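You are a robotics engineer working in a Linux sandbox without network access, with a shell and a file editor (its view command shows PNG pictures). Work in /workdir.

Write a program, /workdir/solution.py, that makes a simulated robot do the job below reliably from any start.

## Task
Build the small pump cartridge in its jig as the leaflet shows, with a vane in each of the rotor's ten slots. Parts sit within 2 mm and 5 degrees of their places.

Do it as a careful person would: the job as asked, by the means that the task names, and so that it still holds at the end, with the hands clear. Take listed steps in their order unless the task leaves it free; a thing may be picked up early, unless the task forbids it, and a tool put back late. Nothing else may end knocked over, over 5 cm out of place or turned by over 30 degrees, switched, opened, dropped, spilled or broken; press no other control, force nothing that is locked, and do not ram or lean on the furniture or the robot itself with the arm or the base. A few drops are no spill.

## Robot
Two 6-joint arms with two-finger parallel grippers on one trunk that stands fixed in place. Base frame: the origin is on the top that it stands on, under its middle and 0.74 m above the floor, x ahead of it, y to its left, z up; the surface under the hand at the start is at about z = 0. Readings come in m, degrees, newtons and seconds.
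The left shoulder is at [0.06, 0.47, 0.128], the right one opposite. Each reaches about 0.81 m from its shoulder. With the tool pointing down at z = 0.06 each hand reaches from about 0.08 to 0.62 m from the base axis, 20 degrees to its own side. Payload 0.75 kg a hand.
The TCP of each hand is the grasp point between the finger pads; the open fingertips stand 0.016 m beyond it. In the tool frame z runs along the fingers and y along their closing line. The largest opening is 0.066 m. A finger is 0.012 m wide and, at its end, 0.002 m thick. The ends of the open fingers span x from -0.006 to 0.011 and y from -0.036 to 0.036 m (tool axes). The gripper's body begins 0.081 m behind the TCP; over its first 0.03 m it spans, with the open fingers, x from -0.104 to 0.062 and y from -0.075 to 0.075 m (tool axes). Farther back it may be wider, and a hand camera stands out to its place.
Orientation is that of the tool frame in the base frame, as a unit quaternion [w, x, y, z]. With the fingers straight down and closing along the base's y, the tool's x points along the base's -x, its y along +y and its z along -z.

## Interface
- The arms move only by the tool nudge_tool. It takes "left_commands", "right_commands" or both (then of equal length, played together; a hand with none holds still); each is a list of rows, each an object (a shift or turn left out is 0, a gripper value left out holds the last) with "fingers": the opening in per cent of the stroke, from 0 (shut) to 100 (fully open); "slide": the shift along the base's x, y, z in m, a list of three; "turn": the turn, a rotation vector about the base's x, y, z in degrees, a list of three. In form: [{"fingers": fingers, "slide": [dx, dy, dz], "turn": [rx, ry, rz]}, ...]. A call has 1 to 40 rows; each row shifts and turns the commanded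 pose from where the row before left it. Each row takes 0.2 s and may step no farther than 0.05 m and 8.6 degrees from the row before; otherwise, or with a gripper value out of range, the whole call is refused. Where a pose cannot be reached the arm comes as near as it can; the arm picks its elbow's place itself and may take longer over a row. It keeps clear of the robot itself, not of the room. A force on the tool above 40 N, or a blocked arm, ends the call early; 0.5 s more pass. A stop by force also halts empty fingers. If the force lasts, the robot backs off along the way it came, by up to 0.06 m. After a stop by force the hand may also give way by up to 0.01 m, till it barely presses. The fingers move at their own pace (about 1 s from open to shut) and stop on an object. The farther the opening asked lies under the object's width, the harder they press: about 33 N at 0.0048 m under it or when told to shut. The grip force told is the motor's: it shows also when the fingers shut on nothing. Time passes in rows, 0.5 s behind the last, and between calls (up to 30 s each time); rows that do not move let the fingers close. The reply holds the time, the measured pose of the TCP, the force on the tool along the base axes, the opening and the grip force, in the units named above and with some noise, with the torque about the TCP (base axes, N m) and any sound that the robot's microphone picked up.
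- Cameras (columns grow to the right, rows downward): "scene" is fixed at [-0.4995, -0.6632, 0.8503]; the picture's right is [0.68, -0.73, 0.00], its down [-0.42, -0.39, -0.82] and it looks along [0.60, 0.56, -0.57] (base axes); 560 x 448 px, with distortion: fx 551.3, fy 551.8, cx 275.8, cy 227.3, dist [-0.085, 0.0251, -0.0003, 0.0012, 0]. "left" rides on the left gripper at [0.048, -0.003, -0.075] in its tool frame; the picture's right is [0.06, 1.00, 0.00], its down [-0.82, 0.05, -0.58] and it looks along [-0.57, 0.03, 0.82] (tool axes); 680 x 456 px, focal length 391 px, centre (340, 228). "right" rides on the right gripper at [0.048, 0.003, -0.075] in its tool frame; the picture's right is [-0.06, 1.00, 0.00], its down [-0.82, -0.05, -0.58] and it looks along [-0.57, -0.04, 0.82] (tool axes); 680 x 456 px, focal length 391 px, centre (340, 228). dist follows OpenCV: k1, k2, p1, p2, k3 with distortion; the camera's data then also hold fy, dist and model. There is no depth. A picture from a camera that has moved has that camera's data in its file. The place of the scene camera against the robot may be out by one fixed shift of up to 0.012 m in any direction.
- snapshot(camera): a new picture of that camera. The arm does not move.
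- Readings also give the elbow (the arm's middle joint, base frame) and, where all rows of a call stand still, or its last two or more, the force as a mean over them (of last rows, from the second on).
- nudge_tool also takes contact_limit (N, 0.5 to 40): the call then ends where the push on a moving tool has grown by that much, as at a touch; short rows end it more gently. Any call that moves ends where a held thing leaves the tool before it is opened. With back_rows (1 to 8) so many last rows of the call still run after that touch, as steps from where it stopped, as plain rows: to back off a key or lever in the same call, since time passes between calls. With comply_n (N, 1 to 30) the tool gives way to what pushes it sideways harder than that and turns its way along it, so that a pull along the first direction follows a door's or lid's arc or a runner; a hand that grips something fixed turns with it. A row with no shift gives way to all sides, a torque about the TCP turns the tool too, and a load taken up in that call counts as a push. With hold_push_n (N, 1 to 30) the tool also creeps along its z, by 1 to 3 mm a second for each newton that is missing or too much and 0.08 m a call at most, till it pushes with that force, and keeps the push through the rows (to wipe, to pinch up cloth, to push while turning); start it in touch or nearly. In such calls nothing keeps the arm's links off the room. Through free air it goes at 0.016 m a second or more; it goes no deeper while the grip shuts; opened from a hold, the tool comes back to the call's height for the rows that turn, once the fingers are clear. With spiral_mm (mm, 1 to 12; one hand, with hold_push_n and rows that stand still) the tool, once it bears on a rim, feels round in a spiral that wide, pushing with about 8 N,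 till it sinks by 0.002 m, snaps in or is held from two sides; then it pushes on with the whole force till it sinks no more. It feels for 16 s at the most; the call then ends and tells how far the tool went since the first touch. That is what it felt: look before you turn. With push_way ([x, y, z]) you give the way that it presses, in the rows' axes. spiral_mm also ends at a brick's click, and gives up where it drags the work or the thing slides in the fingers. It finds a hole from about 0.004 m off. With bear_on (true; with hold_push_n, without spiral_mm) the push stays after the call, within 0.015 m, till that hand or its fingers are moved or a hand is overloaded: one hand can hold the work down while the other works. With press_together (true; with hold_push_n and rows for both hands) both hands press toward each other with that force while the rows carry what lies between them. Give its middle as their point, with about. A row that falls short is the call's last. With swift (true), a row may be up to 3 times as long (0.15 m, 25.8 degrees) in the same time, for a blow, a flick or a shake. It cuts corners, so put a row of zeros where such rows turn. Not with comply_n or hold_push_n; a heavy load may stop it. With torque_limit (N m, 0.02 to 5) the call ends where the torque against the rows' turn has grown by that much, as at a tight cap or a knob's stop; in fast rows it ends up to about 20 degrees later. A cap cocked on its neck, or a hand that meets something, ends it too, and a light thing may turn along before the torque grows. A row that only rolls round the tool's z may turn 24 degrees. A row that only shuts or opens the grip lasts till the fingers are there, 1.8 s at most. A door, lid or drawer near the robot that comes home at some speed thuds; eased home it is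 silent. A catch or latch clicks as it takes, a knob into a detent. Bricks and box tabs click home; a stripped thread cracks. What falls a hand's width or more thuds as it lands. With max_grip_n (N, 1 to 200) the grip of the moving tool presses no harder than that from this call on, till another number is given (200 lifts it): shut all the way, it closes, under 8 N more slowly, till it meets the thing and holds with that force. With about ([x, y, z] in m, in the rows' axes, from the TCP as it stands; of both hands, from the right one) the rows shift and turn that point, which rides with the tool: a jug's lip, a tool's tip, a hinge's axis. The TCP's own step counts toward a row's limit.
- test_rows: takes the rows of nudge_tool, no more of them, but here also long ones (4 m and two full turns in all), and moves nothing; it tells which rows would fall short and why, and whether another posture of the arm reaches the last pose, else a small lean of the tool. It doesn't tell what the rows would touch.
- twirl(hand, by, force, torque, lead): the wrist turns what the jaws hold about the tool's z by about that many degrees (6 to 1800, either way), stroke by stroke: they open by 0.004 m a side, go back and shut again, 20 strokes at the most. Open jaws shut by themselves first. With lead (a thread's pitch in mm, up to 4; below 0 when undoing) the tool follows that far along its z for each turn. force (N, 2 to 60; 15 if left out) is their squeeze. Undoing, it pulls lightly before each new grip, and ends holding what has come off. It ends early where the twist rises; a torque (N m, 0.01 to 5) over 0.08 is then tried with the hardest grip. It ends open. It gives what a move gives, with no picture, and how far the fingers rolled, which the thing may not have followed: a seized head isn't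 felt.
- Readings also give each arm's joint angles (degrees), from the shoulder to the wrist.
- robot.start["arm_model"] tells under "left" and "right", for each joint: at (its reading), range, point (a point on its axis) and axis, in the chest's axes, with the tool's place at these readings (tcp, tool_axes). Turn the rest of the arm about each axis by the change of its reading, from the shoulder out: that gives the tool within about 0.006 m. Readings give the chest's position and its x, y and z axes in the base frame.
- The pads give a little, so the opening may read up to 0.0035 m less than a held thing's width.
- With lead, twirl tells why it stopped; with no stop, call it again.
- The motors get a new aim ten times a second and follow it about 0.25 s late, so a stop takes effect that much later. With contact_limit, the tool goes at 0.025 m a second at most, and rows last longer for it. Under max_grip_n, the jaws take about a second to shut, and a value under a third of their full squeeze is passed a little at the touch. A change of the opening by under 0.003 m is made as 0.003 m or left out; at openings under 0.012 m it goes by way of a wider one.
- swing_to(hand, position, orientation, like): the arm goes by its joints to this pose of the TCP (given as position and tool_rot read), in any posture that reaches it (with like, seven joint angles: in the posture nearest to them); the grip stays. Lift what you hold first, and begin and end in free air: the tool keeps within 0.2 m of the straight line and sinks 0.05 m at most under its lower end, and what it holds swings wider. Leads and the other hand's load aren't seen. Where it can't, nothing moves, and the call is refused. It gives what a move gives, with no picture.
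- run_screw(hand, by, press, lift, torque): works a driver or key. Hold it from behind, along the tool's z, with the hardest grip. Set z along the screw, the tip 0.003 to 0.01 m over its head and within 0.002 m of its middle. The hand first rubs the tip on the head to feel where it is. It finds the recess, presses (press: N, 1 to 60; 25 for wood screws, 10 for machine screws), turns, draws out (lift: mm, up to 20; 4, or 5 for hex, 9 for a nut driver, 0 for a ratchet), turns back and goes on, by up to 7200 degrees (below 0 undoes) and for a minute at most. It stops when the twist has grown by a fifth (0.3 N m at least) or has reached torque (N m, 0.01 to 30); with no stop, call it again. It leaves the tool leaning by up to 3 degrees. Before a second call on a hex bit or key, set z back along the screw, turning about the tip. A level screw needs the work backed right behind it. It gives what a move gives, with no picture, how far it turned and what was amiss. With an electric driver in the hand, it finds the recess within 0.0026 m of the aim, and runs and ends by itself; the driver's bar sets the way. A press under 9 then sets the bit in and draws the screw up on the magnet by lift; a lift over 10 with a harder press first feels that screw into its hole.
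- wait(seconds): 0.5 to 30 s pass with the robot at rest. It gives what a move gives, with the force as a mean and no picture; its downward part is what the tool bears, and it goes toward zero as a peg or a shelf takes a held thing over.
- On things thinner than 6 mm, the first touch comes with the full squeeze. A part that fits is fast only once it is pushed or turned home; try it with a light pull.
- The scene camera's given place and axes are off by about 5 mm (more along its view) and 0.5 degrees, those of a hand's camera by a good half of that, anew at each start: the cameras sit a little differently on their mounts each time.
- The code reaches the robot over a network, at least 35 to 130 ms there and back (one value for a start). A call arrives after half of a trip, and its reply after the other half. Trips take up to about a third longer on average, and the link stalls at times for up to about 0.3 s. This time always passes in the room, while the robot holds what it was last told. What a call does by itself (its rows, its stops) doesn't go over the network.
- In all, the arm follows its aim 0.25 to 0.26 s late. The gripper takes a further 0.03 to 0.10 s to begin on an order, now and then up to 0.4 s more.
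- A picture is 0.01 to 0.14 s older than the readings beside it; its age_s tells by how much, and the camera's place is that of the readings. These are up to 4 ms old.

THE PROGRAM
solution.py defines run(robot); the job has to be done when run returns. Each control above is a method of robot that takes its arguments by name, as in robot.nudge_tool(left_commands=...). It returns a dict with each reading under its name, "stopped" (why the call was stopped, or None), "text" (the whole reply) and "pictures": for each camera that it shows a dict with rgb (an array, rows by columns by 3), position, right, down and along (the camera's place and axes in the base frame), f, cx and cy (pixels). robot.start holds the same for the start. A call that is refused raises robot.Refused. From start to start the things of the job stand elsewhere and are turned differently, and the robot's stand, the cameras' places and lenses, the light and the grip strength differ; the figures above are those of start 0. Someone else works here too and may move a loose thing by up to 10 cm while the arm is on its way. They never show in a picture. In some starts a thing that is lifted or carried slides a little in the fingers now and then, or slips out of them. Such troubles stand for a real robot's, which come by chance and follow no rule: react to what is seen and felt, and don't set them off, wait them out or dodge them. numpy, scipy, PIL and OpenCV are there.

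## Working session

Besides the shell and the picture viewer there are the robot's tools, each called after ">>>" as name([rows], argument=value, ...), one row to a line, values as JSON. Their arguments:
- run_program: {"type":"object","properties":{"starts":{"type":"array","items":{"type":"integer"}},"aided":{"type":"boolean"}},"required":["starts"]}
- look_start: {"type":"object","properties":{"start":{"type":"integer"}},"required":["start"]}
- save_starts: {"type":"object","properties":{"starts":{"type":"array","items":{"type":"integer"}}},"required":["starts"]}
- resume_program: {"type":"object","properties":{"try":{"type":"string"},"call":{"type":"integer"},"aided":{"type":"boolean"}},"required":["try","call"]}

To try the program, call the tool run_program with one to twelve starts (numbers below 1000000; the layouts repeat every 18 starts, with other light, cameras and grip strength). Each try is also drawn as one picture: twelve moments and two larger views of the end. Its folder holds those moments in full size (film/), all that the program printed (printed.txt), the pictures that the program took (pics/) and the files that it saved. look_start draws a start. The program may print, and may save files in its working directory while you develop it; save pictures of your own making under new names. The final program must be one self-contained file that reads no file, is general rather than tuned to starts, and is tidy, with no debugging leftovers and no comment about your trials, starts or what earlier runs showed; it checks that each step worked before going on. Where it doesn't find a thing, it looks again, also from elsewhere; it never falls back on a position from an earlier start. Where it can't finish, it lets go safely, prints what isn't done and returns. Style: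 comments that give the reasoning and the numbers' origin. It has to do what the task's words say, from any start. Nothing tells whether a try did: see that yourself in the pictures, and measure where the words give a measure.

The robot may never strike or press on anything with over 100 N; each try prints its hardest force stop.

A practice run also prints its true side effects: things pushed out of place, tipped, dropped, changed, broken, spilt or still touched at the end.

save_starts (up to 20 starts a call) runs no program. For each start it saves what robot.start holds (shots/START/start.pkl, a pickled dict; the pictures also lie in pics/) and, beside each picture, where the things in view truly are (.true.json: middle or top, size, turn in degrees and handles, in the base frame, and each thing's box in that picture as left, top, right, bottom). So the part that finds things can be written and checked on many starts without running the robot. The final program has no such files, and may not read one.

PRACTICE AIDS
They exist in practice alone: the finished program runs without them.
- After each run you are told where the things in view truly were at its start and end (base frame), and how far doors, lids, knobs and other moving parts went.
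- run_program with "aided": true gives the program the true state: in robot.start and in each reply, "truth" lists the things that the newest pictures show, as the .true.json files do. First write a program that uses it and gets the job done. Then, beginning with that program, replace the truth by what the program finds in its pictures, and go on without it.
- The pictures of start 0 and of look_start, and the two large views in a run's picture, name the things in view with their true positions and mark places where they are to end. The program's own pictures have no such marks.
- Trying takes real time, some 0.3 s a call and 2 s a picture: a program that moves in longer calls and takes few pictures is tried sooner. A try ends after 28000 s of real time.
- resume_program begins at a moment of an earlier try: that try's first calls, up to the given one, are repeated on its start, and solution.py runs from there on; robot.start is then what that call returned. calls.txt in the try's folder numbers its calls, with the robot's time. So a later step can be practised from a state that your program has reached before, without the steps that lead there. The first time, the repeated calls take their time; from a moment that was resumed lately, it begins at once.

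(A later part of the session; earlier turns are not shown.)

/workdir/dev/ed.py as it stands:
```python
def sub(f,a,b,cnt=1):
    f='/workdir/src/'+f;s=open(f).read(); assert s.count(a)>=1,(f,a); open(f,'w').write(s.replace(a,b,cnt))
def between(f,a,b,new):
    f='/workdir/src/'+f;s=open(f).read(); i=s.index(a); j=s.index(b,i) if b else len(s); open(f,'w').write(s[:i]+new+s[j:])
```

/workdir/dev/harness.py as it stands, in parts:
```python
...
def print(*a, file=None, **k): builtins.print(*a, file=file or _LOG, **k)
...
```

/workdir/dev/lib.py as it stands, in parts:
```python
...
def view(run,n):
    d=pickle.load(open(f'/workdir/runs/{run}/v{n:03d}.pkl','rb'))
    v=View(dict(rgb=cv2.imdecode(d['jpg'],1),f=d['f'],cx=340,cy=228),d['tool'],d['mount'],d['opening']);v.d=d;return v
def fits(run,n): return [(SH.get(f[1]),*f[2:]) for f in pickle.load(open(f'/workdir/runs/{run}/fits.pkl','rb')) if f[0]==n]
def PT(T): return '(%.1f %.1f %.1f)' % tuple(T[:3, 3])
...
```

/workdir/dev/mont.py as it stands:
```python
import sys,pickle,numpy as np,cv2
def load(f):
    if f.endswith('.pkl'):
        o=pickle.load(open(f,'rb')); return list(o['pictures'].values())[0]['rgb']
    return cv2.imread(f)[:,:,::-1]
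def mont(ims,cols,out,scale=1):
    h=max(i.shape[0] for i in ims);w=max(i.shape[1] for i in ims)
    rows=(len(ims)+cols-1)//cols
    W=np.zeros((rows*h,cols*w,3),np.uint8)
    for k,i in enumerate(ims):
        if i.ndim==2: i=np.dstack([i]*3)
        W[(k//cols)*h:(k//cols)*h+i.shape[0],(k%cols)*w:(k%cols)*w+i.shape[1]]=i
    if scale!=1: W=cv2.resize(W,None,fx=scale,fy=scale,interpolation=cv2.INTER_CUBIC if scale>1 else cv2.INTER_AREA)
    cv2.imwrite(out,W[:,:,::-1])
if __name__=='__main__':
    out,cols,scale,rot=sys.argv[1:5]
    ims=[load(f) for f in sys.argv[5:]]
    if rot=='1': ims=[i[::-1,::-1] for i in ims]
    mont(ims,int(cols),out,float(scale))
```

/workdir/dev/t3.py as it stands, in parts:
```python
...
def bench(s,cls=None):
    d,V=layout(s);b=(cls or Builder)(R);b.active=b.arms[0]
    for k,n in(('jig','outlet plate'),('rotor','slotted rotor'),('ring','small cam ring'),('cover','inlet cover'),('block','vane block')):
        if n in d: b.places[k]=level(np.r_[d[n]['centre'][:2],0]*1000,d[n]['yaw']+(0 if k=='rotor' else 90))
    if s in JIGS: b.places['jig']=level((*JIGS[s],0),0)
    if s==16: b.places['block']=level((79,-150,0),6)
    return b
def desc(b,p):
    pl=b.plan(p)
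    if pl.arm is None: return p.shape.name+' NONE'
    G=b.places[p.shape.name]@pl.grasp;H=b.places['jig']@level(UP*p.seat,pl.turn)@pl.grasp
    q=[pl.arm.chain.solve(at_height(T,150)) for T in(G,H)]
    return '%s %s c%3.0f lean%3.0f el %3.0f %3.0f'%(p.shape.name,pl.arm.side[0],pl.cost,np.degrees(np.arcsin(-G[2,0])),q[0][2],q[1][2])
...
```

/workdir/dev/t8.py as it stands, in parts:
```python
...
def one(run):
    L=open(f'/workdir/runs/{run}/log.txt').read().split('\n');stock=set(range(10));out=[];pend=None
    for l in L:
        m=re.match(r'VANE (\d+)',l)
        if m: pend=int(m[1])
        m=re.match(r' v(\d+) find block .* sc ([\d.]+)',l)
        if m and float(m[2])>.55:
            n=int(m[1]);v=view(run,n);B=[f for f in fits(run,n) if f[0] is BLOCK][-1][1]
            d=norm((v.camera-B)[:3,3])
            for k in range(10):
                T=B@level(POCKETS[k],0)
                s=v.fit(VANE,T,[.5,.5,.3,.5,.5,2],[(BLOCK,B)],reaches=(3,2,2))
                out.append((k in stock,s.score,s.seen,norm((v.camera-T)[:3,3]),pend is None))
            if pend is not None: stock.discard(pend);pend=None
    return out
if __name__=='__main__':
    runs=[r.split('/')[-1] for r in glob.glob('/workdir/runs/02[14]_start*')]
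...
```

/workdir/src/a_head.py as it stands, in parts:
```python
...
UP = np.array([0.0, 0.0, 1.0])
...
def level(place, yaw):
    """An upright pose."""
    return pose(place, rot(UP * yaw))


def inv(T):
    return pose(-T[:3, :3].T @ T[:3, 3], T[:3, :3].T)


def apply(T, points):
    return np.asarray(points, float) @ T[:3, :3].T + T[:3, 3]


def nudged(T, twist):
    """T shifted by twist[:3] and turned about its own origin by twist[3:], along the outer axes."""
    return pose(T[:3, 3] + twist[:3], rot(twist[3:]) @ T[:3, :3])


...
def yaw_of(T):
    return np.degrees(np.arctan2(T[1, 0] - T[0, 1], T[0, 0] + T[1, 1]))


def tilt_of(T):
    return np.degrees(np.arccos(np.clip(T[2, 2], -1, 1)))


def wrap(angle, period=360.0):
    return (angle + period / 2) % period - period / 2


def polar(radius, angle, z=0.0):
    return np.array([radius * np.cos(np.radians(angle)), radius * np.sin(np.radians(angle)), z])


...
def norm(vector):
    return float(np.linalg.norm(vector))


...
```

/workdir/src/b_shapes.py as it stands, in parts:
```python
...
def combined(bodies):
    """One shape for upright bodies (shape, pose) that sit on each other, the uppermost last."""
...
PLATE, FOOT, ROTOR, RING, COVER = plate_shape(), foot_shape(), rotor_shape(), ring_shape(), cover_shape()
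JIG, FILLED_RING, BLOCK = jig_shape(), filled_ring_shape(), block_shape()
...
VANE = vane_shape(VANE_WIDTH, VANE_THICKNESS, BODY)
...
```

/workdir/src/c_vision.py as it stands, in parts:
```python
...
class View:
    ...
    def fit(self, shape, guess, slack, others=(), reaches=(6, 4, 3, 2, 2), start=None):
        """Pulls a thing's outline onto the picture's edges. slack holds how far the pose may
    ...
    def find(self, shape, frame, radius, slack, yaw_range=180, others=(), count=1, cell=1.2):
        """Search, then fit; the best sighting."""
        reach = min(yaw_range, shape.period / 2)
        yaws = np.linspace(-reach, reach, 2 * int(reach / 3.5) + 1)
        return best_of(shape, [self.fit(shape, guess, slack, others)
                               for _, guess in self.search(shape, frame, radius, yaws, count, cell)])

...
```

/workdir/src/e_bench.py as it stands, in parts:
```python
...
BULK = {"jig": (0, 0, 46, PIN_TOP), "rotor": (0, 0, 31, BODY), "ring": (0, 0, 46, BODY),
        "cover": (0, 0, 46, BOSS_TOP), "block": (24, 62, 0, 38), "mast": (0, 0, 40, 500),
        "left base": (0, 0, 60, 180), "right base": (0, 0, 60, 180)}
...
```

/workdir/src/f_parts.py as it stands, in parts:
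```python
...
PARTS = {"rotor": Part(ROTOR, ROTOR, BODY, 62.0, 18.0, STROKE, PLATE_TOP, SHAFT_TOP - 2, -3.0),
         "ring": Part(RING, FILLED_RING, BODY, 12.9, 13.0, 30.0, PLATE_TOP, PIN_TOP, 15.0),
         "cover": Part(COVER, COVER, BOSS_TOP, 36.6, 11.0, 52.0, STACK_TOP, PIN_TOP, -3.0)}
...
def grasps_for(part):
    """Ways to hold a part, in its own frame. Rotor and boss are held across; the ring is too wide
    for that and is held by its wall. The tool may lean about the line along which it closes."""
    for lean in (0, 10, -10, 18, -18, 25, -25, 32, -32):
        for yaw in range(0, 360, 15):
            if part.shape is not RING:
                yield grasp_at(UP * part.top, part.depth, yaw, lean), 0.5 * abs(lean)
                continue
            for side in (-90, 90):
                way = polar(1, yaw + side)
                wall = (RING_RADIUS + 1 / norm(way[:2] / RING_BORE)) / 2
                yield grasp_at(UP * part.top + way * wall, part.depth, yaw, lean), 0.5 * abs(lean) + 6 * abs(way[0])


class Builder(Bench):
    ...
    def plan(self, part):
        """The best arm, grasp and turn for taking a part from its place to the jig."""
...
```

```bash
cd /workdir && grep -n -A1 'STRAY' runs/029_start55/log.txt | grep -v '^--' | cut -c1-100 | sed -n 1,40p | awk 'NR%2{printf "%s  ", $0; next}1'; grep -n -A1 'STRAY' runs/029_start40/log.txt | grep -v '^--' | cut -c1-100 | awk 'NR%2{printf "%s  ", $0; next}1' | head -12
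```

```text
305:STRAY? (211.3 62.7 15.1 y98.9 t0.2) 0.49236098929951005  306- v60 find vane (217.0 61.2 14.9 y89.5 t0.3) sc 0.35 n176
307:STRAY? (-21.9 39.2 0.8 y107.3 t0.2) 0.4237841805040856  308- v61 fit vane (229.8 29.2 67.2 y91.5 t0.1) sc 0.69 n42
324:STRAY? (-37.3 -65.8 0.4 y25.5 t0.5) 0.6469098651847623  325:STRAY? (218.4 6.0 15.2 y91.4 t0.1) 0.4234307468774905
326- v62 find vane (215.1 6.2 15.3 y92.0 t0.6) sc 0.38 n215  443:STRAY? (358.4 195.3 1.5 y78.0 t0.1) 0.4792674851787743
444- v79 find vane (353.4 201.4 1.5 y74.8 t0.1) sc 0.26 n270  445:STRAY? (356.5 182.4 1.6 y84.5 t0.2) 0.46163595498572013
446- v80 find vane (350.1 189.9 1.7 y89.4 t0.1) sc 0.30 n270  463:STRAY? (320.2 7.5 16.0 y89.3 t0.3) 0.64495010281182
464- v82 find vane (323.7 5.6 15.3 y89.6 t1.1) sc 0.43 n215  465:STRAY? (173.5 -9.0 17.1 y85.6 t0.6) 0.5196787473851383
466- v83 find vane (174.3 -11.1 16.5 y85.6 t0.6) sc 0.59 n217  528:STRAY? (179.1 39.2 18.9 y85.6 t1.4) 0.5190956300127897
529- v91 find vane (174.8 34.7 18.4 y86.0 t1.4) sc 0.39 n229  530:STRAY? (174.8 -23.4 18.8 y86.1 t1.0) 0.5065464229870879
531- v92 find vane (170.7 -29.7 18.8 y85.9 t1.4) sc 0.38 n229  548:STRAY? (108.1 -34.9 16.3 y79.4 t0.2) 0.8331097160917046
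549- v94 find vane (103.4 -38.5 17.6 y87.2 t1.0) sc 0.23 n203  550:STRAY? (110.1 -24.6 16.8 y78.9 t0.4) 0.7146099196353177
551- v95 find vane (104.9 -24.4 17.6 y85.8 t0.2) sc 0.17 n183  608:STRAY? (171.9 -25.5 16.6 y86.1 t0.1) 0.496185270568618
609- v101 find vane (171.3 -27.8 16.5 y86.0 t1.4) sc 0.45 n215  610:STRAY? (226.2 20.9 15.5 y112.6 t0.2) 0.46826550997753763
611- v102 find vane (223.3 22.3 15.3 y108.3 t0.1) sc 0.17 n215  628:STRAY? (110.5 -24.5 17.4 y81.4 t0.3) 0.6842893942084942
629- v104 find vane (103.1 -29.4 17.4 y86.8 t0.9) sc 0.19 n181  630:STRAY? (100.2 -30.3 18.4 y83.9 t0.5) 0.5047893173320139
631- v105 find vane (105.6 -38.2 19.9 y86.7 t0.9) sc 0.22 n191  688:STRAY? (250.1 14.6 65.7 y0.3 t0.9) 0.4885989095068733
689- v111 find vane (256.5 13.7 67.6 y-6.3 t0.6) sc 0.25 n215  690:STRAY? (171.7 -33.0 15.8 y85.9 t0.3) 0.4825109743881568
691- v112 find vane (171.1 -38.6 15.7 y86.0 t1.4) sc 0.45 n215  708:STRAY? (110.7 -26.2 16.6 y82.7 t0.3) 0.66467441780717
709- v114 find vane (104.1 -26.2 17.3 y85.5 t0.3) sc 0.18 n183  710:STRAY? (218.2 91.2 14.7 y89.8 t0.6) 0.4852580027450874
711- v115 find vane (217.2 95.3 14.4 y89.8 t0.1) sc 0.27 n216  770:STRAY? (165.2 41.5 16.4 y86.0 t1.1) 0.44183748441077897
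360:STRAY? (324.4 0.6 13.9 y43.7 t0.0) 0.8802369328969954  361- v79 find vane (318.9 -2.0 13.8 y55.2 t0.0) sc 0.08 n211
362:STRAY? (161.8 -231.8 13.9 y118.0 t0.8) 0.423397768589487  363- v80 find vane (164.4 -229.6 13.9 y117.9 t0.0) sc 0.19 n219
380:STRAY? (253.8 -225.1 13.3 y117.5 t0.3) 0.46534110283811386  381- v82 find vane (255.7 -230.7 13.2 y118.0 t0.9) sc 0.38 n270
441:STRAY? (170.8 -246.6 13.9 y117.8 t0.4) 0.4265554770942852  442- v89 find vane (170.5 -244.1 13.5 y117.8 t1.2) sc 0.36 n229
459:STRAY? (205.9 -135.8 13.6 y117.4 t0.5) 0.47738297821353826  460- v91 find vane (207.1 -138.3 13.3 y118.0 t1.1) sc 0.37 n215
523:STRAY? (160.6 -228.0 14.3 y118.0 t0.4) 0.42543119367025384  524- v99 find vane (165.0 -230.5 14.3 y117.7 t0.0) sc 0.21 n219
541:STRAY? (239.4 -197.2 13.8 y117.6 t0.2) 0.4298593670843057  542- v101 find vane (238.9 -193.4 13.8 y117.1 t0.1) sc 0.20 n229
543:STRAY? (245.0 -208.3 13.4 y117.9 t0.3) 0.4292912685364345  544- v102 find vane (244.5 -200.9 13.4 y117.1 t0.1) sc 0.17 n229
687:STRAY? (274.4 -52.0 14.1 y152.1 t0.4) 0.8170026019749678  688- v118 find vane (271.8 -45.3 14.2 y166.2 t0.1) sc 0.17 n165
689:STRAY? (256.1 -39.4 66.0 y152.0 t0.6) 0.679225832523542  690- v119 find vane (255.4 -40.1 64.4 y150.7 t1.6) sc 0.65 n215
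719:STRAY? (242.8 -145.0 3.2 y0.8 t0.7) 0.8633694390268812  720- v122 find vane (242.9 -146.0 -4.7 y0.8 t1.4) sc 0.77 n270
781:STRAY? (242.0 -144.6 -0.7 y-0.5 t0.6) 0.7838677443272973  782- v130 find vane (241.1 -145.1 0.5 y0.7 t1.6) sc 0.80 n270
```

```bash
cd /workdir && cat > dev/t10.py <<'E'
from lib import *
import re
from multiprocessing import Pool
stack=combined([(PLATE,np.eye(4)),(FILLED_RING,level(UP*32,0))])
def cases(run):
    L=open(f'/workdir/runs/{run}/log.txt').read().split('\n');out=[];lean=None;k=0;prev=None;F=pickle.load(open(f'/workdir/runs/{run}/fits.pkl','rb'))
    for i,l in enumerate(L):
        m=re.match(r'VANE (\d+) side \d+ lean (-?\d+)',l)
        if m: lean=int(m[2]);k+=1
        m=re.match(r' v(\d+) find rotor .* sc ([-\d.]+)',l)
        if m and lean is not None or m and k==0 and any('ringed' in x for x in L[:i]):
            n=int(m[1]);f=[x for x in F if x[0]==n];J=[x for x in f if x[1]=='jig'];J=max(J,key=lambda x:x[3])[2];R=[x for x in f if x[1]=='rotor'][-1];V=[x for x in f if x[1]=='vane']
            if V and prev is not None: out.append(dict(run=run,n=n,lean=lean,k=k,J=J,R=R[2],sc=R[3],V=V[0][2],prev=prev))
            elif not V and R[3]>.5: prev=inv(J)@R[2]
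    return out
def one(run):
    out=[]
    for c in cases(run):
        v=view(run,c['n']);J=c['J'];oth=[(stack,J),(VANE,c['V'])];g=J@level(UP*32,yaw_of(c['prev']));r=[]
        for slack,rad in (([.5,.5,.5,.4,.4,10],2),([1.5,1.5,1.5,.7,.7,10],2),([1,1,1,.5,.5,3],0)):
            s=v.find(ROTOR,g,rad,slack,others=oth) if rad else v.fit(ROTOR,g,slack,oth)
            r+=[s.score,wrap(yaw_of(inv(g)@s.pose),36),*(inv(J)@s.pose)[:3,3]]
        out.append((run,c['n'],c['lean'],c['k'],*r))
    return out
if __name__=='__main__':
    runs=[r.split('/')[-1] for r in glob.glob('/workdir/runs/02[49]_start*')]
    O=[o for x in Pool(2).map(one,runs) for o in x];pickle.dump(O,open('/tmp/t10.pkl','wb'))
    A=np.array([o[2:] for o in O],float)
    for lean in sorted(set(A[:,0])):
        m=A[:,0]==lean;print(lean,m.sum(),*[np.percentile(A[m,2+5*j],[0,10,50]) for j in range(3)],'yaw sd',*[A[m,3+5*j].std().round(2) for j in range(3)])
    for o in sorted(O,key=lambda o:o[4])[:14]: print(o[:4],np.array(o[4:]).round(2))
E
cd dev && time python3 t10.py
```

```text
-47.0 1 [0.69 0.69 0.69] [0.67 0.67 0.67] [0.66 0.66 0.66] yaw sd 0.0 0.0 0.0
-41.0 4 [0.61 0.62 0.65] [0.65 0.65 0.65] [0.64 0.64 0.65] yaw sd 0.26 0.24 0.22
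-34.0 46 [0.5  0.54 0.67] [0.49 0.55 0.68] [0.49 0.54 0.68] yaw sd 0.77 0.77 0.56
-28.0 7 [0.63 0.63 0.69] [0.62 0.63 0.7 ] [0.63 0.64 0.68] yaw sd 0.39 0.49 0.58
-22.0 116 [0.47 0.56 0.71] [0.53 0.58 0.72] [0.52 0.58 0.72] yaw sd 0.66 0.69 0.55
-15.0 22 [0.56 0.59 0.67] [0.6  0.62 0.71] [0.58 0.63 0.71] yaw sd 0.62 0.68 0.57
-8.0 16 [0.61 0.68 0.73] [0.62 0.69 0.75] [0.61 0.69 0.74] yaw sd 0.56 0.52 0.51
0.0 18 [0.27 0.29 0.36] [0.32 0.32 0.39] [0.65 0.69 0.7 ] yaw sd 1.76 1.73 0.57
('029_start40', 62, 0, 9) [ 0.27 -2.92  0.66 -1.52 32.17  0.36 -1.19  0.12 -1.67 33.31  0.69  0.65 -0.23 -0.09 32.78]
('029_start40', 65, 0, 9) [ 0.29 -2.74  0.35 -1.59 32.2   0.32 -1.85  0.26 -1.71 33.    0.69  0.75 -0.23 -0.09 32.69]
('029_start40', 64, 0, 9) [ 0.29 -2.69  0.44 -1.61 32.18  0.36 -0.79  0.12 -1.57 33.46  0.7   1.06 -0.25 -0.16 32.69]
('029_start40', 67, 0, 9) [ 0.3  -3.16  0.9  -1.64 32.21  0.32 -3.19  0.94 -1.9  32.85  0.65  0.93 -0.37 -0.08 33.02]
('029_start40', 71, 0, 9) [ 0.32 -6.89 -0.21 -0.03 32.24  0.36 -6.9  -0.12 -0.32 33.8   0.7   0.89 -0.25 -0.06 32.47]
('029_start40', 69, 0, 9) [ 0.32 -3.52  1.   -1.65 32.21  0.32 -3.23  1.03 -1.89 32.91  0.68  0.78 -0.23 -0.05 32.44]
('029_start40', 68, 0, 9) [ 0.34 -3.74  1.05 -1.55 32.24  0.34 -3.83  1.17 -1.52 32.4   0.69  0.68 -0.24 -0.04 32.63]
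('029_start40', 66, 0, 9) [ 0.34 -0.84  0.07 -1.27 32.28  0.37 -0.57 -0.16 -2.12 34.35  0.7   0.87 -0.31  0.04 32.45]
('029_start40', 72, 0, 9) [ 0.36 -1.67  0.32 -1.46 32.4   0.36 -0.75 -0.23 -1.95 33.53  0.69  0.76 -0.28 -0.06 32.72]
('029_start40', 63, 0, 9) [ 0.36 -2.3   1.   -0.36 32.39  0.63 -0.64  0.46 -0.25 34.17  0.7   0.87 -0.25 -0.03 32.61]
('029_start40', 70, 0, 9) [ 0.37 -0.61  0.08 -1.23 32.29  0.41 -0.24 -0.06 -1.58 33.67  0.7   1.02 -0.29 -0.08 32.57]
('029_start68', 65, -22, 10) [ 0.47 -1.01  1.3  -0.8  32.48  0.55  0.53  0.21 -2.65 35.45  0.53 -0.02 -0.24 -1.35 33.78]
('029_start63', 65, -34, 10) [ 0.5   0.66  0.21  0.64 31.76  0.5   0.62  0.23 -0.74 32.74  0.49  0.56 -0.19 -1.28 33.08]
('029_start40', 109, -22, 13) [ 0.51 -0.03 -0.21  0.09 32.51  0.53  0.42 -0.3  -1.05 33.69  0.52  0.22 -0.2  -1.02 33.59]
real	0m9.335s
user	0m16.300s
sys	0m0.308s
```

```bash
cd /workdir && cd dev && python3 - <<'E'
from ed import *
sub('f_parts.py','for lean in (0, 10, -10, 18, -18, 25, -25, 32, -32):','for lean in (0, 10, -10, 18, -18, 25, -25, 32, -32, 40, -40, 48, -48):')
E
cat > t11.py <<'E'
from t3 import *
def one(s):
    b=bench(s);out=[];rng=np.random.default_rng(s)
    for n,p in PARTS.items():
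        T0=b.places[n];res=[]
        for a in range(0,360,60):
            T=nudged(T0,np.r_[polar(85,a+rng.uniform(0,60)),0,0,0]);R_=BULK[n][2]
            ok=True
            for k,Q in b.places.items():
                if k!=n:
                    hx,hy,rim,_=dict(BULK,jig=(52,65,0,0),block=(36,77,0,0))[k];l=apply(inv(Q),T[:3,3]);ok&=norm(np.maximum(abs(l[:2])-(hx,hy),0))-rim>R_+8
            if not ok or T[0,3]>470: continue
            b.places[n]=T;pl=b.plan(p)
            if pl.cost>90: res.append('%s(%d,%d):%s'%(n,*T[:2,3],'NONE' if pl.arm is None else 'c%d/l%d'%(pl.cost,180-tilt_of(pl.grasp))))
            else: res.append('')
        out+=res;del b.places[n]
    return '%2d %d '%(s,len(out))+' '.join(o for o in out if o)
if __name__=='__main__':
  b=bench(13);b.places['rotor']=level((28,103,0),0);print(desc(b,PARTS['rotor']))
  from multiprocessing import Pool
  for l in Pool(2).map(one,range(18)): print(l)
E
time python3 t11.py
```

```text
rotor l c 50 lean-48 el 113  79
 0 13 
 1 11 
 2 14 rotor(-21,169):NONE
 3 15 
 4 12 rotor(458,-1):c92/l40
 5 15 rotor(-41,172):NONE
 6 11 
 7 13 
 8 11 
 9 13 
10 13 
11 14 
12 9 
13 12 
14 13 cover(-23,109):NONE
15 11 
16 13 
17 14 
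real	1m46.355s
user	2m53.473s
sys	0m0.140s
```

```bash
cd /workdir && for p in "029_start55 155.5" "029_start56 108.3" "029_start57 923.0" "029_start57 958.8"; do set -- $p; echo == $1; grep -B4 -A1 " t$2 " runs/$1/moves.txt | cut -c1-130; done; grep -A75 '^PLAN cover' runs/029_start57/log.txt | grep -v '^ v.*find cover.*sc 0.[0-3]' | cut -c1-120 | head -75
```

```text
== 029_start55
71 t149.1 l (237.6 411.4 39.6) F[ 2. -0.  2.] w29.9 g0 sent 3 [-0.1 -0.2 -3.5 -0.6  0.  -0. ]  
72 t150.5 l (237.6 411.4 39.2) F[ 1. -2.  3.] w12.0 g32 sent 0  op0.0 
73 t151.2 l (237.6 411.4 39.2) F[ 2. -1.  3.] w12.0 g32 sent 0   
74 t152.0 l (237.6 411.4 39.2) F[ 2. -1.  4.] w12.0 g32 sent 0   
75 t155.5 l (240.4 412.3 87.2) F[-1.  0.  1.] w0.0 g25 sent 9 [ 6.2 -1.6 52.4 -0.4 -1.7  0.2]  
76 t156.7 l (240.4 412.5 87.2) F[2. 0. 2.] w14.0 g0 sent 0  op14.0 
== 029_start56
44 t100.3 l (70.6 176.8 35.1) F[-1.  4.  6.] w61.6 g33 sent 0  op0.0 
45 t101.1 l (70.6 176.8 35.1) F[-0.  4.  5.] w61.6 g33 sent 0   
46 t101.9 l (70.6 176.8 35.1) F[-1.  4.  4.] w61.6 g32 sent 0   
47 t104.7 l (70.2 178.7 75.9) F[ -0.  -1. -12.] w61.6 g33 sent 9 [ 0.7 -2.2 51.8 -0.9 -0.3 -0. ]  
48 t108.3 l (224.6 93.2 156.1) F[ 2. -3.  2.] w0.0 g17 sent 19 [293.9 -80.5  60.5   0.3  -0.2  -3.3]  
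49 t109.5 l (224.6 93.2 156.1) F[ 0. -2.  0.] w14.0 g0 sent 0  op14.0 
== 029_start57
460 t917.0 l (224.7 147.3 105.0) F[ 0. -1.  4.] w51.5 g0 sent 3 [-1.7 -1.9 -3.6  0.1 -0.  -0.3]  
461 t918.2 l (224.8 147.5 103.4) F[ 1. -2.  3.] w37.3 g33 sent 0  op0.0 
462 t919.0 l (224.8 147.5 103.4) F[ 2. -1.  3.] w37.3 g33 sent 0   
463 t919.8 l (224.8 147.5 103.4) F[ 1. -1.  3.] w37.3 g33 sent 0   
464 t923.0 l (223.1 147.1 145.0) F[ 0. -1.  1.] w0.0 g24 sent 9 [ 0.3 -3.4 55.  -1.3 -0.2 -0.3]  
465 t924.2 l (223.1 147.1 144.9) F[ 0. -0.  0.] w14.0 g0 sent 0  op14.0 
== 029_start57
477 t952.6 l (225.2 153.6 105.4) F[ 0. -0.  4.] w52.0 g0 sent 2 [ 1.3  0.7 -3.1  0.1 -0.5  0.3]  
478 t954.0 l (224.9 153.1 105.1) F[ 2. -4.  8.] w37.8 g33 sent 0  op0.0 
479 t954.9 l (224.9 153.1 105.1) F[ 1. -2. 10.] w37.8 g33 sent 0   
480 t955.7 l (224.9 153.1 105.1) F[ 1. -3.  9.] w37.8 g34 sent 0   
481 t958.8 l (225.7 154.4 144.8) F[ 1. -2.  2.] w0.0 g17 sent 9 [ 0.4 -3.9 55.9 -1.6 -0.4 -0.4]  
482 t960.0 l (225.7 154.5 144.8) F[ 0. -2.  0.] w14.0 g0 sent 0  op14.0 
PLAN cover 5.325835350117421 left 0 lean 0.0
 v59 find cover (354.7 206.8 1.7 y-39.8 t0.3) sc 0.72 n270
at grasp [-0.31  1.15 -0.81  0.22  0.13 -0.27]
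 v61 fit cover (254.5 107.0 115.6 y-0.9 t3.7) sc 0.60 n225
held [-0.37  0.13 -1.04 -0.39 -0.09 -0.25]
 v61 fit jig (224.7 149.5 1.8 y-0.6 t0.0) sc 0.58 n117
 v62 fit cover (226.3 150.6 88.5 y-0.4 t0.9) sc 0.64 n224
held [ 0.48  0.66  0.95  0.46 -0.18  0.07]
  entry [-0.32  0.46  4.37 -0.19 -0.08  0.6 ]
  feel [0. 0.] [-0.8  -2.   -0.37 -0.58 -0.42 -0.01] [-0.4  1.5 13.1]
  feel [0. 0.] [-1.19 -2.76 -4.2  -1.49 -0.55 -0.58] [ 0.9 -4.5 10. ]
  sink 7.8 7.8 (219.7 145.4 104.8) [ 0.9 -4.5 10. ]
  sink 7.6 0.0 (219.6 145.6 104.5) [-2.   1.8 19.6]
  sink 5.5 -6.4 (219.6 145.6 102.5) [-5.8  9.9 25.9]
  sink 3.6 -8.5 (219.6 145.7 100.6) [-6.8 10.2 32. ]
  sink 3.5 -10.4 (219.6 145.8 100.5) [-5.4  8.9 37.8]
 v63 find cover (225.0 148.4 72.6 y-3.8 t5.6) sc 0.71 n314
 v63 find cover (225.1 148.5 72.8 y-3.8 t5.7) sc 0.71 n314
SEATED cover (-1.0 -1.0 71.0 y-3.4 t5.7) 0.7096097260592001
  sink 10.7 10.7 (219.9 160.0 118.8) [-3.3  6.6 -1.7]
  sink 8.7 0.0 (221.4 156.9 116.9) [-1.1  2.8 15.7]
  sink 8.9 -5.3 (221.3 156.2 117.0) [-4.5  6.3 25.9]
 v64 find cover (223.5 147.7 72.5 y-3.7 t5.2) sc 0.72 n299
 v64 find cover (223.5 147.8 72.5 y-3.7 t5.3) sc 0.72 n299
SEATED cover (-2.5 -1.8 70.7 y-3.4 t5.2) 0.7218579747484908
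  sink 12.9 12.9 (225.0 162.1 121.0) [ 3.7 -7.1  2.2]
  sink 8.6 0.0 (225.0 162.2 116.7) [ 2.   0.3 12.9]
  sink 8.5 -5.4 (225.0 162.3 116.7) [-0.7  4.6 22.9]
 v65 find cover (224.3 149.8 72.8 y-4.2 t5.6) sc 0.61 n299
SEATED cover (-1.8 0.3 70.9 y-3.9 t5.6) 0.6056887871024093
 v66 find cover (224.4 148.5 72.6 y-3.9 t5.7) sc 0.72 n309
 v66 find cover (224.4 148.5 72.6 y-3.9 t5.7) sc 0.71 n309
 v66 find cover (224.4 148.5 72.5 y-4.0 t5.3) sc 0.70 n309
askew (224.4 148.5 72.6 y-3.9 t5.7) 0.7171719572948115 309
PLAN cover 20.45976056491326 left 360 lean 0.0
 v67 find cover (223.3 147.6 73.0 y-3.6 t5.1) sc 0.67 n244
at grasp [ 0.74 -0.31 -0.49 -0.1   0.07  0.13]
 !! t923.0 left stopped in row 9 (left hand): the held thing left the tool; the commanded pose is now the measured one {
The cover: it slipped out of the fingers.
 v69 find cover (224.1 152.1 73.6 y-0.1 t5.0) sc 0.66 n309
 v69 find cover (224.1 152.1 73.8 y-0.1 t6.5) sc 0.69 n309
SEATED cover (-2.0 2.5 71.9 y0.2 t6.5) 0.6926983424177151
 v70 find cover (223.8 152.2 73.5 y0.2 t6.5) sc 0.68 n313
 v70 find cover (223.8 152.2 73.5 y0.1 t6.5) sc 0.68 n313
 v70 find cover (220.7 150.5 79.6 y0.3 t5.9) sc 0.41 n311
 v70 find cover (220.0 151.7 80.1 y0.2 t3.7) sc 0.40 n313
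 v70 find cover (223.7 152.2 73.5 y0.1 t6.1) sc 0.66 n313
askew (223.8 152.2 73.5 y0.2 t6.5) 0.6846667238200621 313
PLAN cover 17.163251886259896 left 0 lean 0.0
 v71 find cover (224.2 153.4 72.9 y-0.0 t6.5) sc 0.71 n249
at grasp [ 1.11  0.11  0.03  0.14 -0.09  0.14]
 !! t958.8 left stopped in row 9 (left hand): the held thing left the tool; the commanded pose is now the measured one {
The cover: it slipped out of the fingers.
 v76 find cover (224.9 159.0 73.5 y6.2 t3.7) sc 0.46 n308
SEATED cover (-1.2 9.5 71.6 y6.5 t3.7) 0.45777338385207256
 v77 find cover (224.9 158.9 73.8 y7.8 t9.3) sc 0.70 n293
 v77 find cover (224.9 158.9 73.6 y8.1 t9.1) sc 0.70 n294
 v77 find cover (224.9 158.9 73.6 y8.0 t9.2) sc 0.70 n293
 v77 find cover (226.4 158.6 71.2 y8.2 t13.2) sc 0.40 n315
 v77 find cover (224.9 158.9 73.6 y8.0 t9.1) sc 0.70 n293
askew (224.9 158.9 73.6 y8.0 t9.1) 0.7009315413930935 293
PLAN cover 15.680675111883238 left 0 lean 0.0
 v78 find cover (224.4 159.8 73.6 y8.3 t8.6) sc 0.74 n252
at grasp [-0.28  0.41 -1.24  0.08 -0.17 -0.05]
 v80 fit cover (270.8 144.7 114.7 y-0.9 t2.8) sc 0.63 n241
held [ 0.01 -0.25 -0.13 -0.59 -0.1  -0.05]
 v80 fit jig (224.8 150.8 1.9 y1.0 t0.0) sc 0.47 n94
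 v80 find jig (224.5 151.1 1.9 y-3.9 t0.0) sc 0.62 n95
 v81 fit cover (223.2 150.6 87.3 y-4.0 t0.3) sc 0.66 n242
held [ 0.01 -0.02 -0.06 -0.06  0.03 -0.01]
  entry [-0.76  0.5   0.3   0.1   0.18  0.03]
  feel [0. 0.] [ 0.47 -0.78 -6.18 -0.15 -0.06 -0.94] [ 0.6 -1.  -0.8]
  sink 5.8 5.8 (224.6 147.3 101.9) [ 0.6 -1.  -0.8]
  sink 2.7 0.0 (224.6 147.3 98.8) [-1.   0.4 10. ]
  sink 2.7 -2.7 (224.6 147.3 98.7) [ 0.2  0.5 14.5]
```

```bash
cd /workdir && wc -l src/*.py && cat src/a_head.py src/b_shapes.py
```

```text
  115 src/a_head.py
  194 src/b_shapes.py
  208 src/c_vision.py
  283 src/d_arm.py
  137 src/e_bench.py
  338 src/f_parts.py
  239 src/g_vanes.py
  157 src/h_strays.py
   25 src/i_run.py
 1696 total
"""Builds the small pump cartridge: rotor, cam ring, ten vanes, inlet cover.

Lengths are in mm and angles in degrees; poses are 4x4 matrices in the base frame.
"""
import copy
from collections import namedtuple

import cv2
import numpy as np
from scipy.optimize import least_squares
from scipy.spatial.transform import Rotation

UP = np.array([0.0, 0.0, 1.0])


class Trouble(Exception):
    """A step that could not be done."""


class Slip(Trouble):
    """What a hand held has left it."""


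class Halt(Trouble):
    """A move was ended by force. The command then falls back to where the arm is, and a loaded arm sags."""


# ---------------------------------------------------------------- poses

def rot(vector):
    """Rotation matrix of a rotation vector in degrees."""
    return cv2.Rodrigues(np.radians(np.asarray(vector, float)))[0]


def rotvec(matrix):
    return Rotation.from_matrix(matrix[:3, :3]).as_rotvec(degrees=True)


def pose(place=(0, 0, 0), axes=None):
    T = np.eye(4)
    T[:3, 3] = place
    if axes is not None:
        T[:3, :3] = axes
    return T


def level(place, yaw):
    """An upright pose."""
    return pose(place, rot(UP * yaw))


def inv(T):
    return pose(-T[:3, :3].T @ T[:3, 3], T[:3, :3].T)


def apply(T, points):
    return np.asarray(points, float) @ T[:3, :3].T + T[:3, 3]


def nudged(T, twist):
    """T shifted by twist[:3] and turned about its own origin by twist[3:], along the outer axes."""
    return pose(T[:3, 3] + twist[:3], rot(twist[3:]) @ T[:3, :3])


def twist_to(T, goal):
    """The twist with which nudged() takes T to goal."""
    return np.r_[goal[:3, 3] - T[:3, 3], rotvec(goal[:3, :3] @ T[:3, :3].T)]


def raised(T, height):
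    return pose(T[:3, 3] + UP * height, T[:3, :3])


def at_height(T, height):
    return raised(T, height - T[2, 3])


def upright(T):
    return level(T[:3, 3], yaw_of(T))


def yaw_of(T):
    return np.degrees(np.arctan2(T[1, 0] - T[0, 1], T[0, 0] + T[1, 1]))


def tilt_of(T):
    return np.degrees(np.arccos(np.clip(T[2, 2], -1, 1)))


def wrap(angle, period=360.0):
    return (angle + period / 2) % period - period / 2


def polar(radius, angle, z=0.0):
    return np.array([radius * np.cos(np.radians(angle)), radius * np.sin(np.radians(angle)), z])


def bearing(vector):
    return np.degrees(np.arctan2(vector[1], vector[0]))


def norm(vector):
    return float(np.linalg.norm(vector))


def unit(vectors):
    return vectors / np.maximum(np.linalg.norm(vectors, axis=-1, keepdims=True), 1e-9)


def pointing_down(yaw, lean=0.0):
    """Tool axes with the fingers down. The camera then looks along the bearing yaw;
    a positive lean swings the fingertips back under it, so that it looks more steeply."""
    return rot(UP * yaw) @ rot([0, 180 + lean, 0])



# ---------------------------------------------------------------- what the things look like
# All sizes were measured in close pictures from many sides. Each thing has its origin in
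# the middle of its underside; x runs through the dowel pins (or their holes, or a slot).

JIG_TOP = 14.0
PLATE_TOP = 32.0
SHAFT_TOP = 73.0
PIN_TOP = 75.0
PIN_X = 38.8
BODY = 34.0                       # height of the rotor, the ring and the vanes
STACK_TOP = PLATE_TOP + BODY
ROTOR_RADIUS = 31.0
SLOT_PITCH = 36.0
SLOT_FOOT = 20.7                  # radius at which a slot begins
RING_RADIUS = 46.0
RING_BORE = (31.7, 34.5)          # half axes of the cam
BOSS_RADIUS, BOSS_TOP = 18.3, 28.0
VANE_WIDTH, VANE_THICKNESS = 9.6, 2.8
BLOCK_TOP = 16.0
POCKETS = [np.array([x, y, 4.0]) for x in (-19.0, 19.0) for y in (-60.0, -30.0, 0.0, 30.0, 60.0)]
BOLT_HOLES = [polar(40.0, angle)[:2] for angle in (48, 132, 228, 312)]
PIN_HOLES = [(-PIN_X, 0.0), (PIN_X, 0.0)]
FINGERTIP = np.array([3.5, 0.0, 15.3])   # middle of the pads' end, in the tool frame

# edges: rows of (point, tangent, dark), where dark is 1 if the left side is the darker one,
#     -1 if the right side is, and 0 if that depends on the light
# posts: upright cylinders (x, y, radius, from z, to z), whose outline depends on the viewer
# solid: tells which points lie inside, so that hidden edges are left out
# faces: heights of the edges that are seen from anywhere above, used in searching
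# period: the turn after which the thing looks the same
Shape = namedtuple("Shape", "name edges posts solid faces period")


def arc(radius, z, centre=(0, 0), span=(0, 360), dark=0, spacing=2.0):
    """Edge samples on a level circle or ellipse, anticlockwise."""
    a, b = np.broadcast_to(radius, 2)
    count = max(3, int(np.radians(span[1] - span[0]) * a / spacing))
    t = np.radians(span[0] + (span[1] - span[0]) * (np.arange(count) + 0.5) / count)
    points = np.c_[centre[0] + a * np.cos(t), centre[1] + b * np.sin(t), np.full(count, z)]
    return np.c_[points, unit(np.c_[-a * np.sin(t), b * np.cos(t), 0 * t]), np.full(count, dark)]


def line(start, end, dark=0, spacing=2.0):
    start, way = np.array(start, float), np.subtract(end, start)
    count = max(2, int(norm(way) / spacing))
    points = start + np.outer((np.arange(count) + 0.5) / count, way)
    return np.c_[points, np.tile(unit(way), (count, 1)), np.full(count, dark)]


def rectangle(half_x, half_y, z, corner, dark=0, spacing=2.0):
    """The four sides of a level rectangle without its corners, anticlockwise."""
    sides = [line([half_x, corner - half_y, z], [half_x, half_y - corner, z], dark, spacing),
             line([half_x - corner, half_y, z], [corner - half_x, half_y, z], dark, spacing)]
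    return repeated(sides, (0, 180))


def moved(edges, T):
    return np.c_[apply(T, edges[:, :3]), edges[:, 3:6] @ T[:3, :3].T, edges[:, 6]]


def repeated(pieces, angles):
    return np.vstack([moved(np.vstack(pieces), level((0, 0, 0), angle)) for angle in angles])


def in_post(points, radius, top, centre=(0, 0), bottom=-1.0):
    """Solids are kept 0.3 mm small, so that they do not hide their own edges."""
    x, y, z = np.moveaxis(points, -1, 0)
    return (np.hypot(x - centre[0], y - centre[1]) < radius - 0.3) & (z > bottom) & (z < top - 0.3)


def in_box(points, half_x, half_y, top):
    x, y, z = np.moveaxis(points, -1, 0)
    return (abs(x) < half_x - 0.3) & (abs(y) < half_y - 0.3) & (z > 0.3) & (z < top - 0.3)


def plate_shape():
    port = [arc(34.3, PLATE_TOP, span=(25, 65), dark=1), arc(31.3, PLATE_TOP, span=(25, 65), dark=-1),
            arc(1.5, PLATE_TOP, polar(32.8, 64.9), (95, 215), dark=1),
            arc(1.5, PLATE_TOP, polar(32.8, 25.1), (235, 355), dark=1)]
    edges = [arc(45.66, PLATE_TOP, spacing=3), arc(6.24, SHAFT_TOP), repeated(port, (0, 90, 180, 270))]
    edges += [arc(2.08, PLATE_TOP, hole, dark=1, spacing=1.3) for hole in BOLT_HOLES]
    edges += [arc(1.6, PIN_TOP, pin, spacing=1.2) for pin in PIN_HOLES]
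    posts = [(0, 0, 8.64, PLATE_TOP + 3, SHAFT_TOP - 3)]
    posts += [(x, y, 2.41, PLATE_TOP + 3, PIN_TOP - 2) for x, y in PIN_HOLES]

    def solid(p):
        return (in_post(p, RING_RADIUS - 0.3, PLATE_TOP) | in_post(p, 8.4, SHAFT_TOP - 1)
                | in_post(abs(p), 2.2, PIN_TOP - 1, PIN_HOLES[1]))
    return Shape("plate", np.vstack(edges), posts, solid, (PLATE_TOP,), 180)


def foot_shape():
    return Shape("foot", rectangle(51.7, 64.7, JIG_TOP, corner=12), [], lambda p: in_box(p, 51.7, 64.7, JIG_TOP),
                 (JIG_TOP,), 180)


def jig_shape():
    """The plate with the jig's foot. The plate can turn in it, so this is only for finding it."""
    return PLATE._replace(name="jig", edges=np.vstack([PLATE.edges, FOOT.edges[::2]]), faces=(JIG_TOP, PLATE_TOP))


def rotor_shape():
    half = 1.9
    sector = [arc(30.65, BODY, span=(5, 31)), arc(ROTOR_RADIUS, 0, span=(5, 31), spacing=4),
              line([SLOT_FOOT, 1.4, BODY], [SLOT_FOOT, -1.4, BODY], spacing=0.9),
              line([SLOT_FOOT + 0.7, -half, BODY], [30, -half, BODY], spacing=1.2),
              line([30, half, BODY], [SLOT_FOOT + 0.7, half, BODY], spacing=1.2)]
    edges = np.vstack([arc(9.5, BODY), repeated(sector, np.arange(10) * SLOT_PITCH)])
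    return Shape("rotor", edges, [(0, 0, ROTOR_RADIUS, 2, BODY - 2)],
                 lambda p: in_post(p, ROTOR_RADIUS - 0.3, BODY), (BODY,), SLOT_PITCH)


def ring_shape():
    edges = [arc(45.6, BODY, spacing=3), arc(RING_RADIUS, 0, spacing=5),
             arc((32.4, 35.15), BODY, spacing=3), arc(RING_BORE, 0, spacing=5)]
    edges += [arc(2.8, BODY, hole, dark=1, spacing=1.2) for hole in BOLT_HOLES + PIN_HOLES]

    def solid(p):
        in_bore = np.hypot(p[..., 0] / RING_BORE[0], p[..., 1] / RING_BORE[1]) < 1.02
        return in_post(p, RING_RADIUS - 0.3, BODY) & ~in_bore
    return Shape("ring", np.vstack(edges), [(0, 0, RING_RADIUS, 2, BODY - 2)], solid, (BODY,), 180)


def filled_ring_shape():
    """The ring round the rotor: the gap between them is nearly black, and hides the bore's wall."""
    edges = [arc(45.6, BODY, spacing=3), arc(RING_RADIUS, 0, spacing=5), arc((31.9, 34.7), BODY - 0.5, dark=1)]
    edges += [arc(2.4, BODY - 0.4, hole, dark=1, spacing=1.2) for hole in BOLT_HOLES]
    edges += [arc(2.8, BODY, hole, spacing=1.2) for hole in PIN_HOLES]
    return RING._replace(edges=np.vstack(edges), solid=lambda p: in_post(p, RING_RADIUS - 0.3, BODY - 0.8))


def cover_shape():
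    top, notch_x, notch_y = 12.0, 13.8, 34.7
    half = [arc(45.7, top, span=(-70, 70), spacing=3), arc(RING_RADIUS, 0, span=(-70, 70), spacing=5),
            line([-12, notch_y, top], [12, notch_y, top])]
    half += [line([x, notch_y + 0.5, top], [x, 43, top], spacing=1.4) for x in (-notch_x, notch_x)]
    edges = [repeated(half, (0, 180)), arc(BOSS_RADIUS - 0.3, BOSS_TOP, spacing=3),
             arc(BOSS_RADIUS, top, spacing=4), arc(11.0, BOSS_TOP, spacing=3), arc(9.0, BOSS_TOP, spacing=3)]
    edges += [arc(2.8, top, hole, dark=1, spacing=1.2) for hole in BOLT_HOLES + PIN_HOLES]

    def solid(p):
        in_notch = (abs(p[..., 0]) < notch_x + 0.3) & (abs(p[..., 1]) > notch_y - 0.3)
        return in_post(p, RING_RADIUS - 0.3, top) & ~in_notch | in_post(p, BOSS_RADIUS - 0.3, BOSS_TOP)
    return Shape("cover", np.vstack(edges), [(0, 0, BOSS_RADIUS, top + 1, BOSS_TOP - 1)], solid,
                 (top, BOSS_TOP), 180)


def block_shape():
    mouth = rectangle(5.75, 2.5, BLOCK_TOP, corner=0.6)
    edges = [rectangle(36, 77, BLOCK_TOP, corner=7, spacing=3), rectangle(36, 77, 0, corner=7, dark=1, spacing=4)]
    edges += [moved(mouth, pose([x, y, 0])) for x, y, _ in POCKETS]
    return Shape("block", np.vstack(edges), [], lambda p: in_box(p, 36, 77, BLOCK_TOP), (BLOCK_TOP,), 180)


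def vane_shape(length, width, top):
    x, y = length / 2, width / 2
    edges = [rectangle(x, y, z, corner=0.4, spacing=0.6) for z in (0, top)]
    edges += [line([i, j, 1], [i, j, top - 1], spacing=1.5) for i in (-x, x) for j in (-y, y)]
    return Shape("vane", np.vstack(edges), [], lambda p: in_box(p, x, y, top), (top,), 180)


def combined(bodies):
    """One shape for upright bodies (shape, pose) that sit on each other, the uppermost last."""
    edges = np.vstack([moved(shape.edges, T) for shape, T in bodies])
    posts = [(*apply(T, [x, y, 0])[:2], radius, low + T[2, 3], high + T[2, 3])
             for shape, T in bodies for x, y, radius, low, high in shape.posts]
    top, seat = bodies[-1]
    return Shape("jig", edges, posts, lambda p: np.any([shape.solid(apply(inv(T), p)) for shape, T in bodies], 0),
                 tuple(z + seat[2, 3] for z in top.faces), 180)


def finger_corners(opening, side):
    """Corners of a finger's outline as its own camera sees it, in the tool frame."""
    corners = np.array([[-17.93, 4.56, -30.0], [-1.52, 0, 15.3], [8.48, 0, 15.3], [8.48, 1.55, 15.3],
                        [14.39, 15.33, -15.0]])
    return (corners + [0, opening / 2, 0]) * [1, side, 1]


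def finger_shape(opening):
    edges = []
    for side in (-1, 1):
        corners = finger_corners(opening, side)
        for a, b, spacing in zip(corners, corners[1:], (1.6, 0.6, 0.5, 1.2)):
            edges.append(line(a + 0.12 * (b - a), b - 0.12 * (b - a), dark=-side, spacing=spacing))
    return Shape("fingers", np.vstack(edges), [], lambda p: np.zeros(p.shape[:-1], bool), (), 360)


PLATE, FOOT, ROTOR, RING, COVER = plate_shape(), foot_shape(), rotor_shape(), ring_shape(), cover_shape()
JIG, FILLED_RING, BLOCK = jig_shape(), filled_ring_shape(), block_shape()
# The fingers close along a vane's y: on its faces, or, where it has to be picked up, on its edges.
VANE = vane_shape(VANE_WIDTH, VANE_THICKNESS, BODY)
EDGEWISE = vane_shape(VANE_THICKNESS, VANE_WIDTH, BODY)
LYING = vane_shape(BODY, VANE_WIDTH, VANE_THICKNESS)
```

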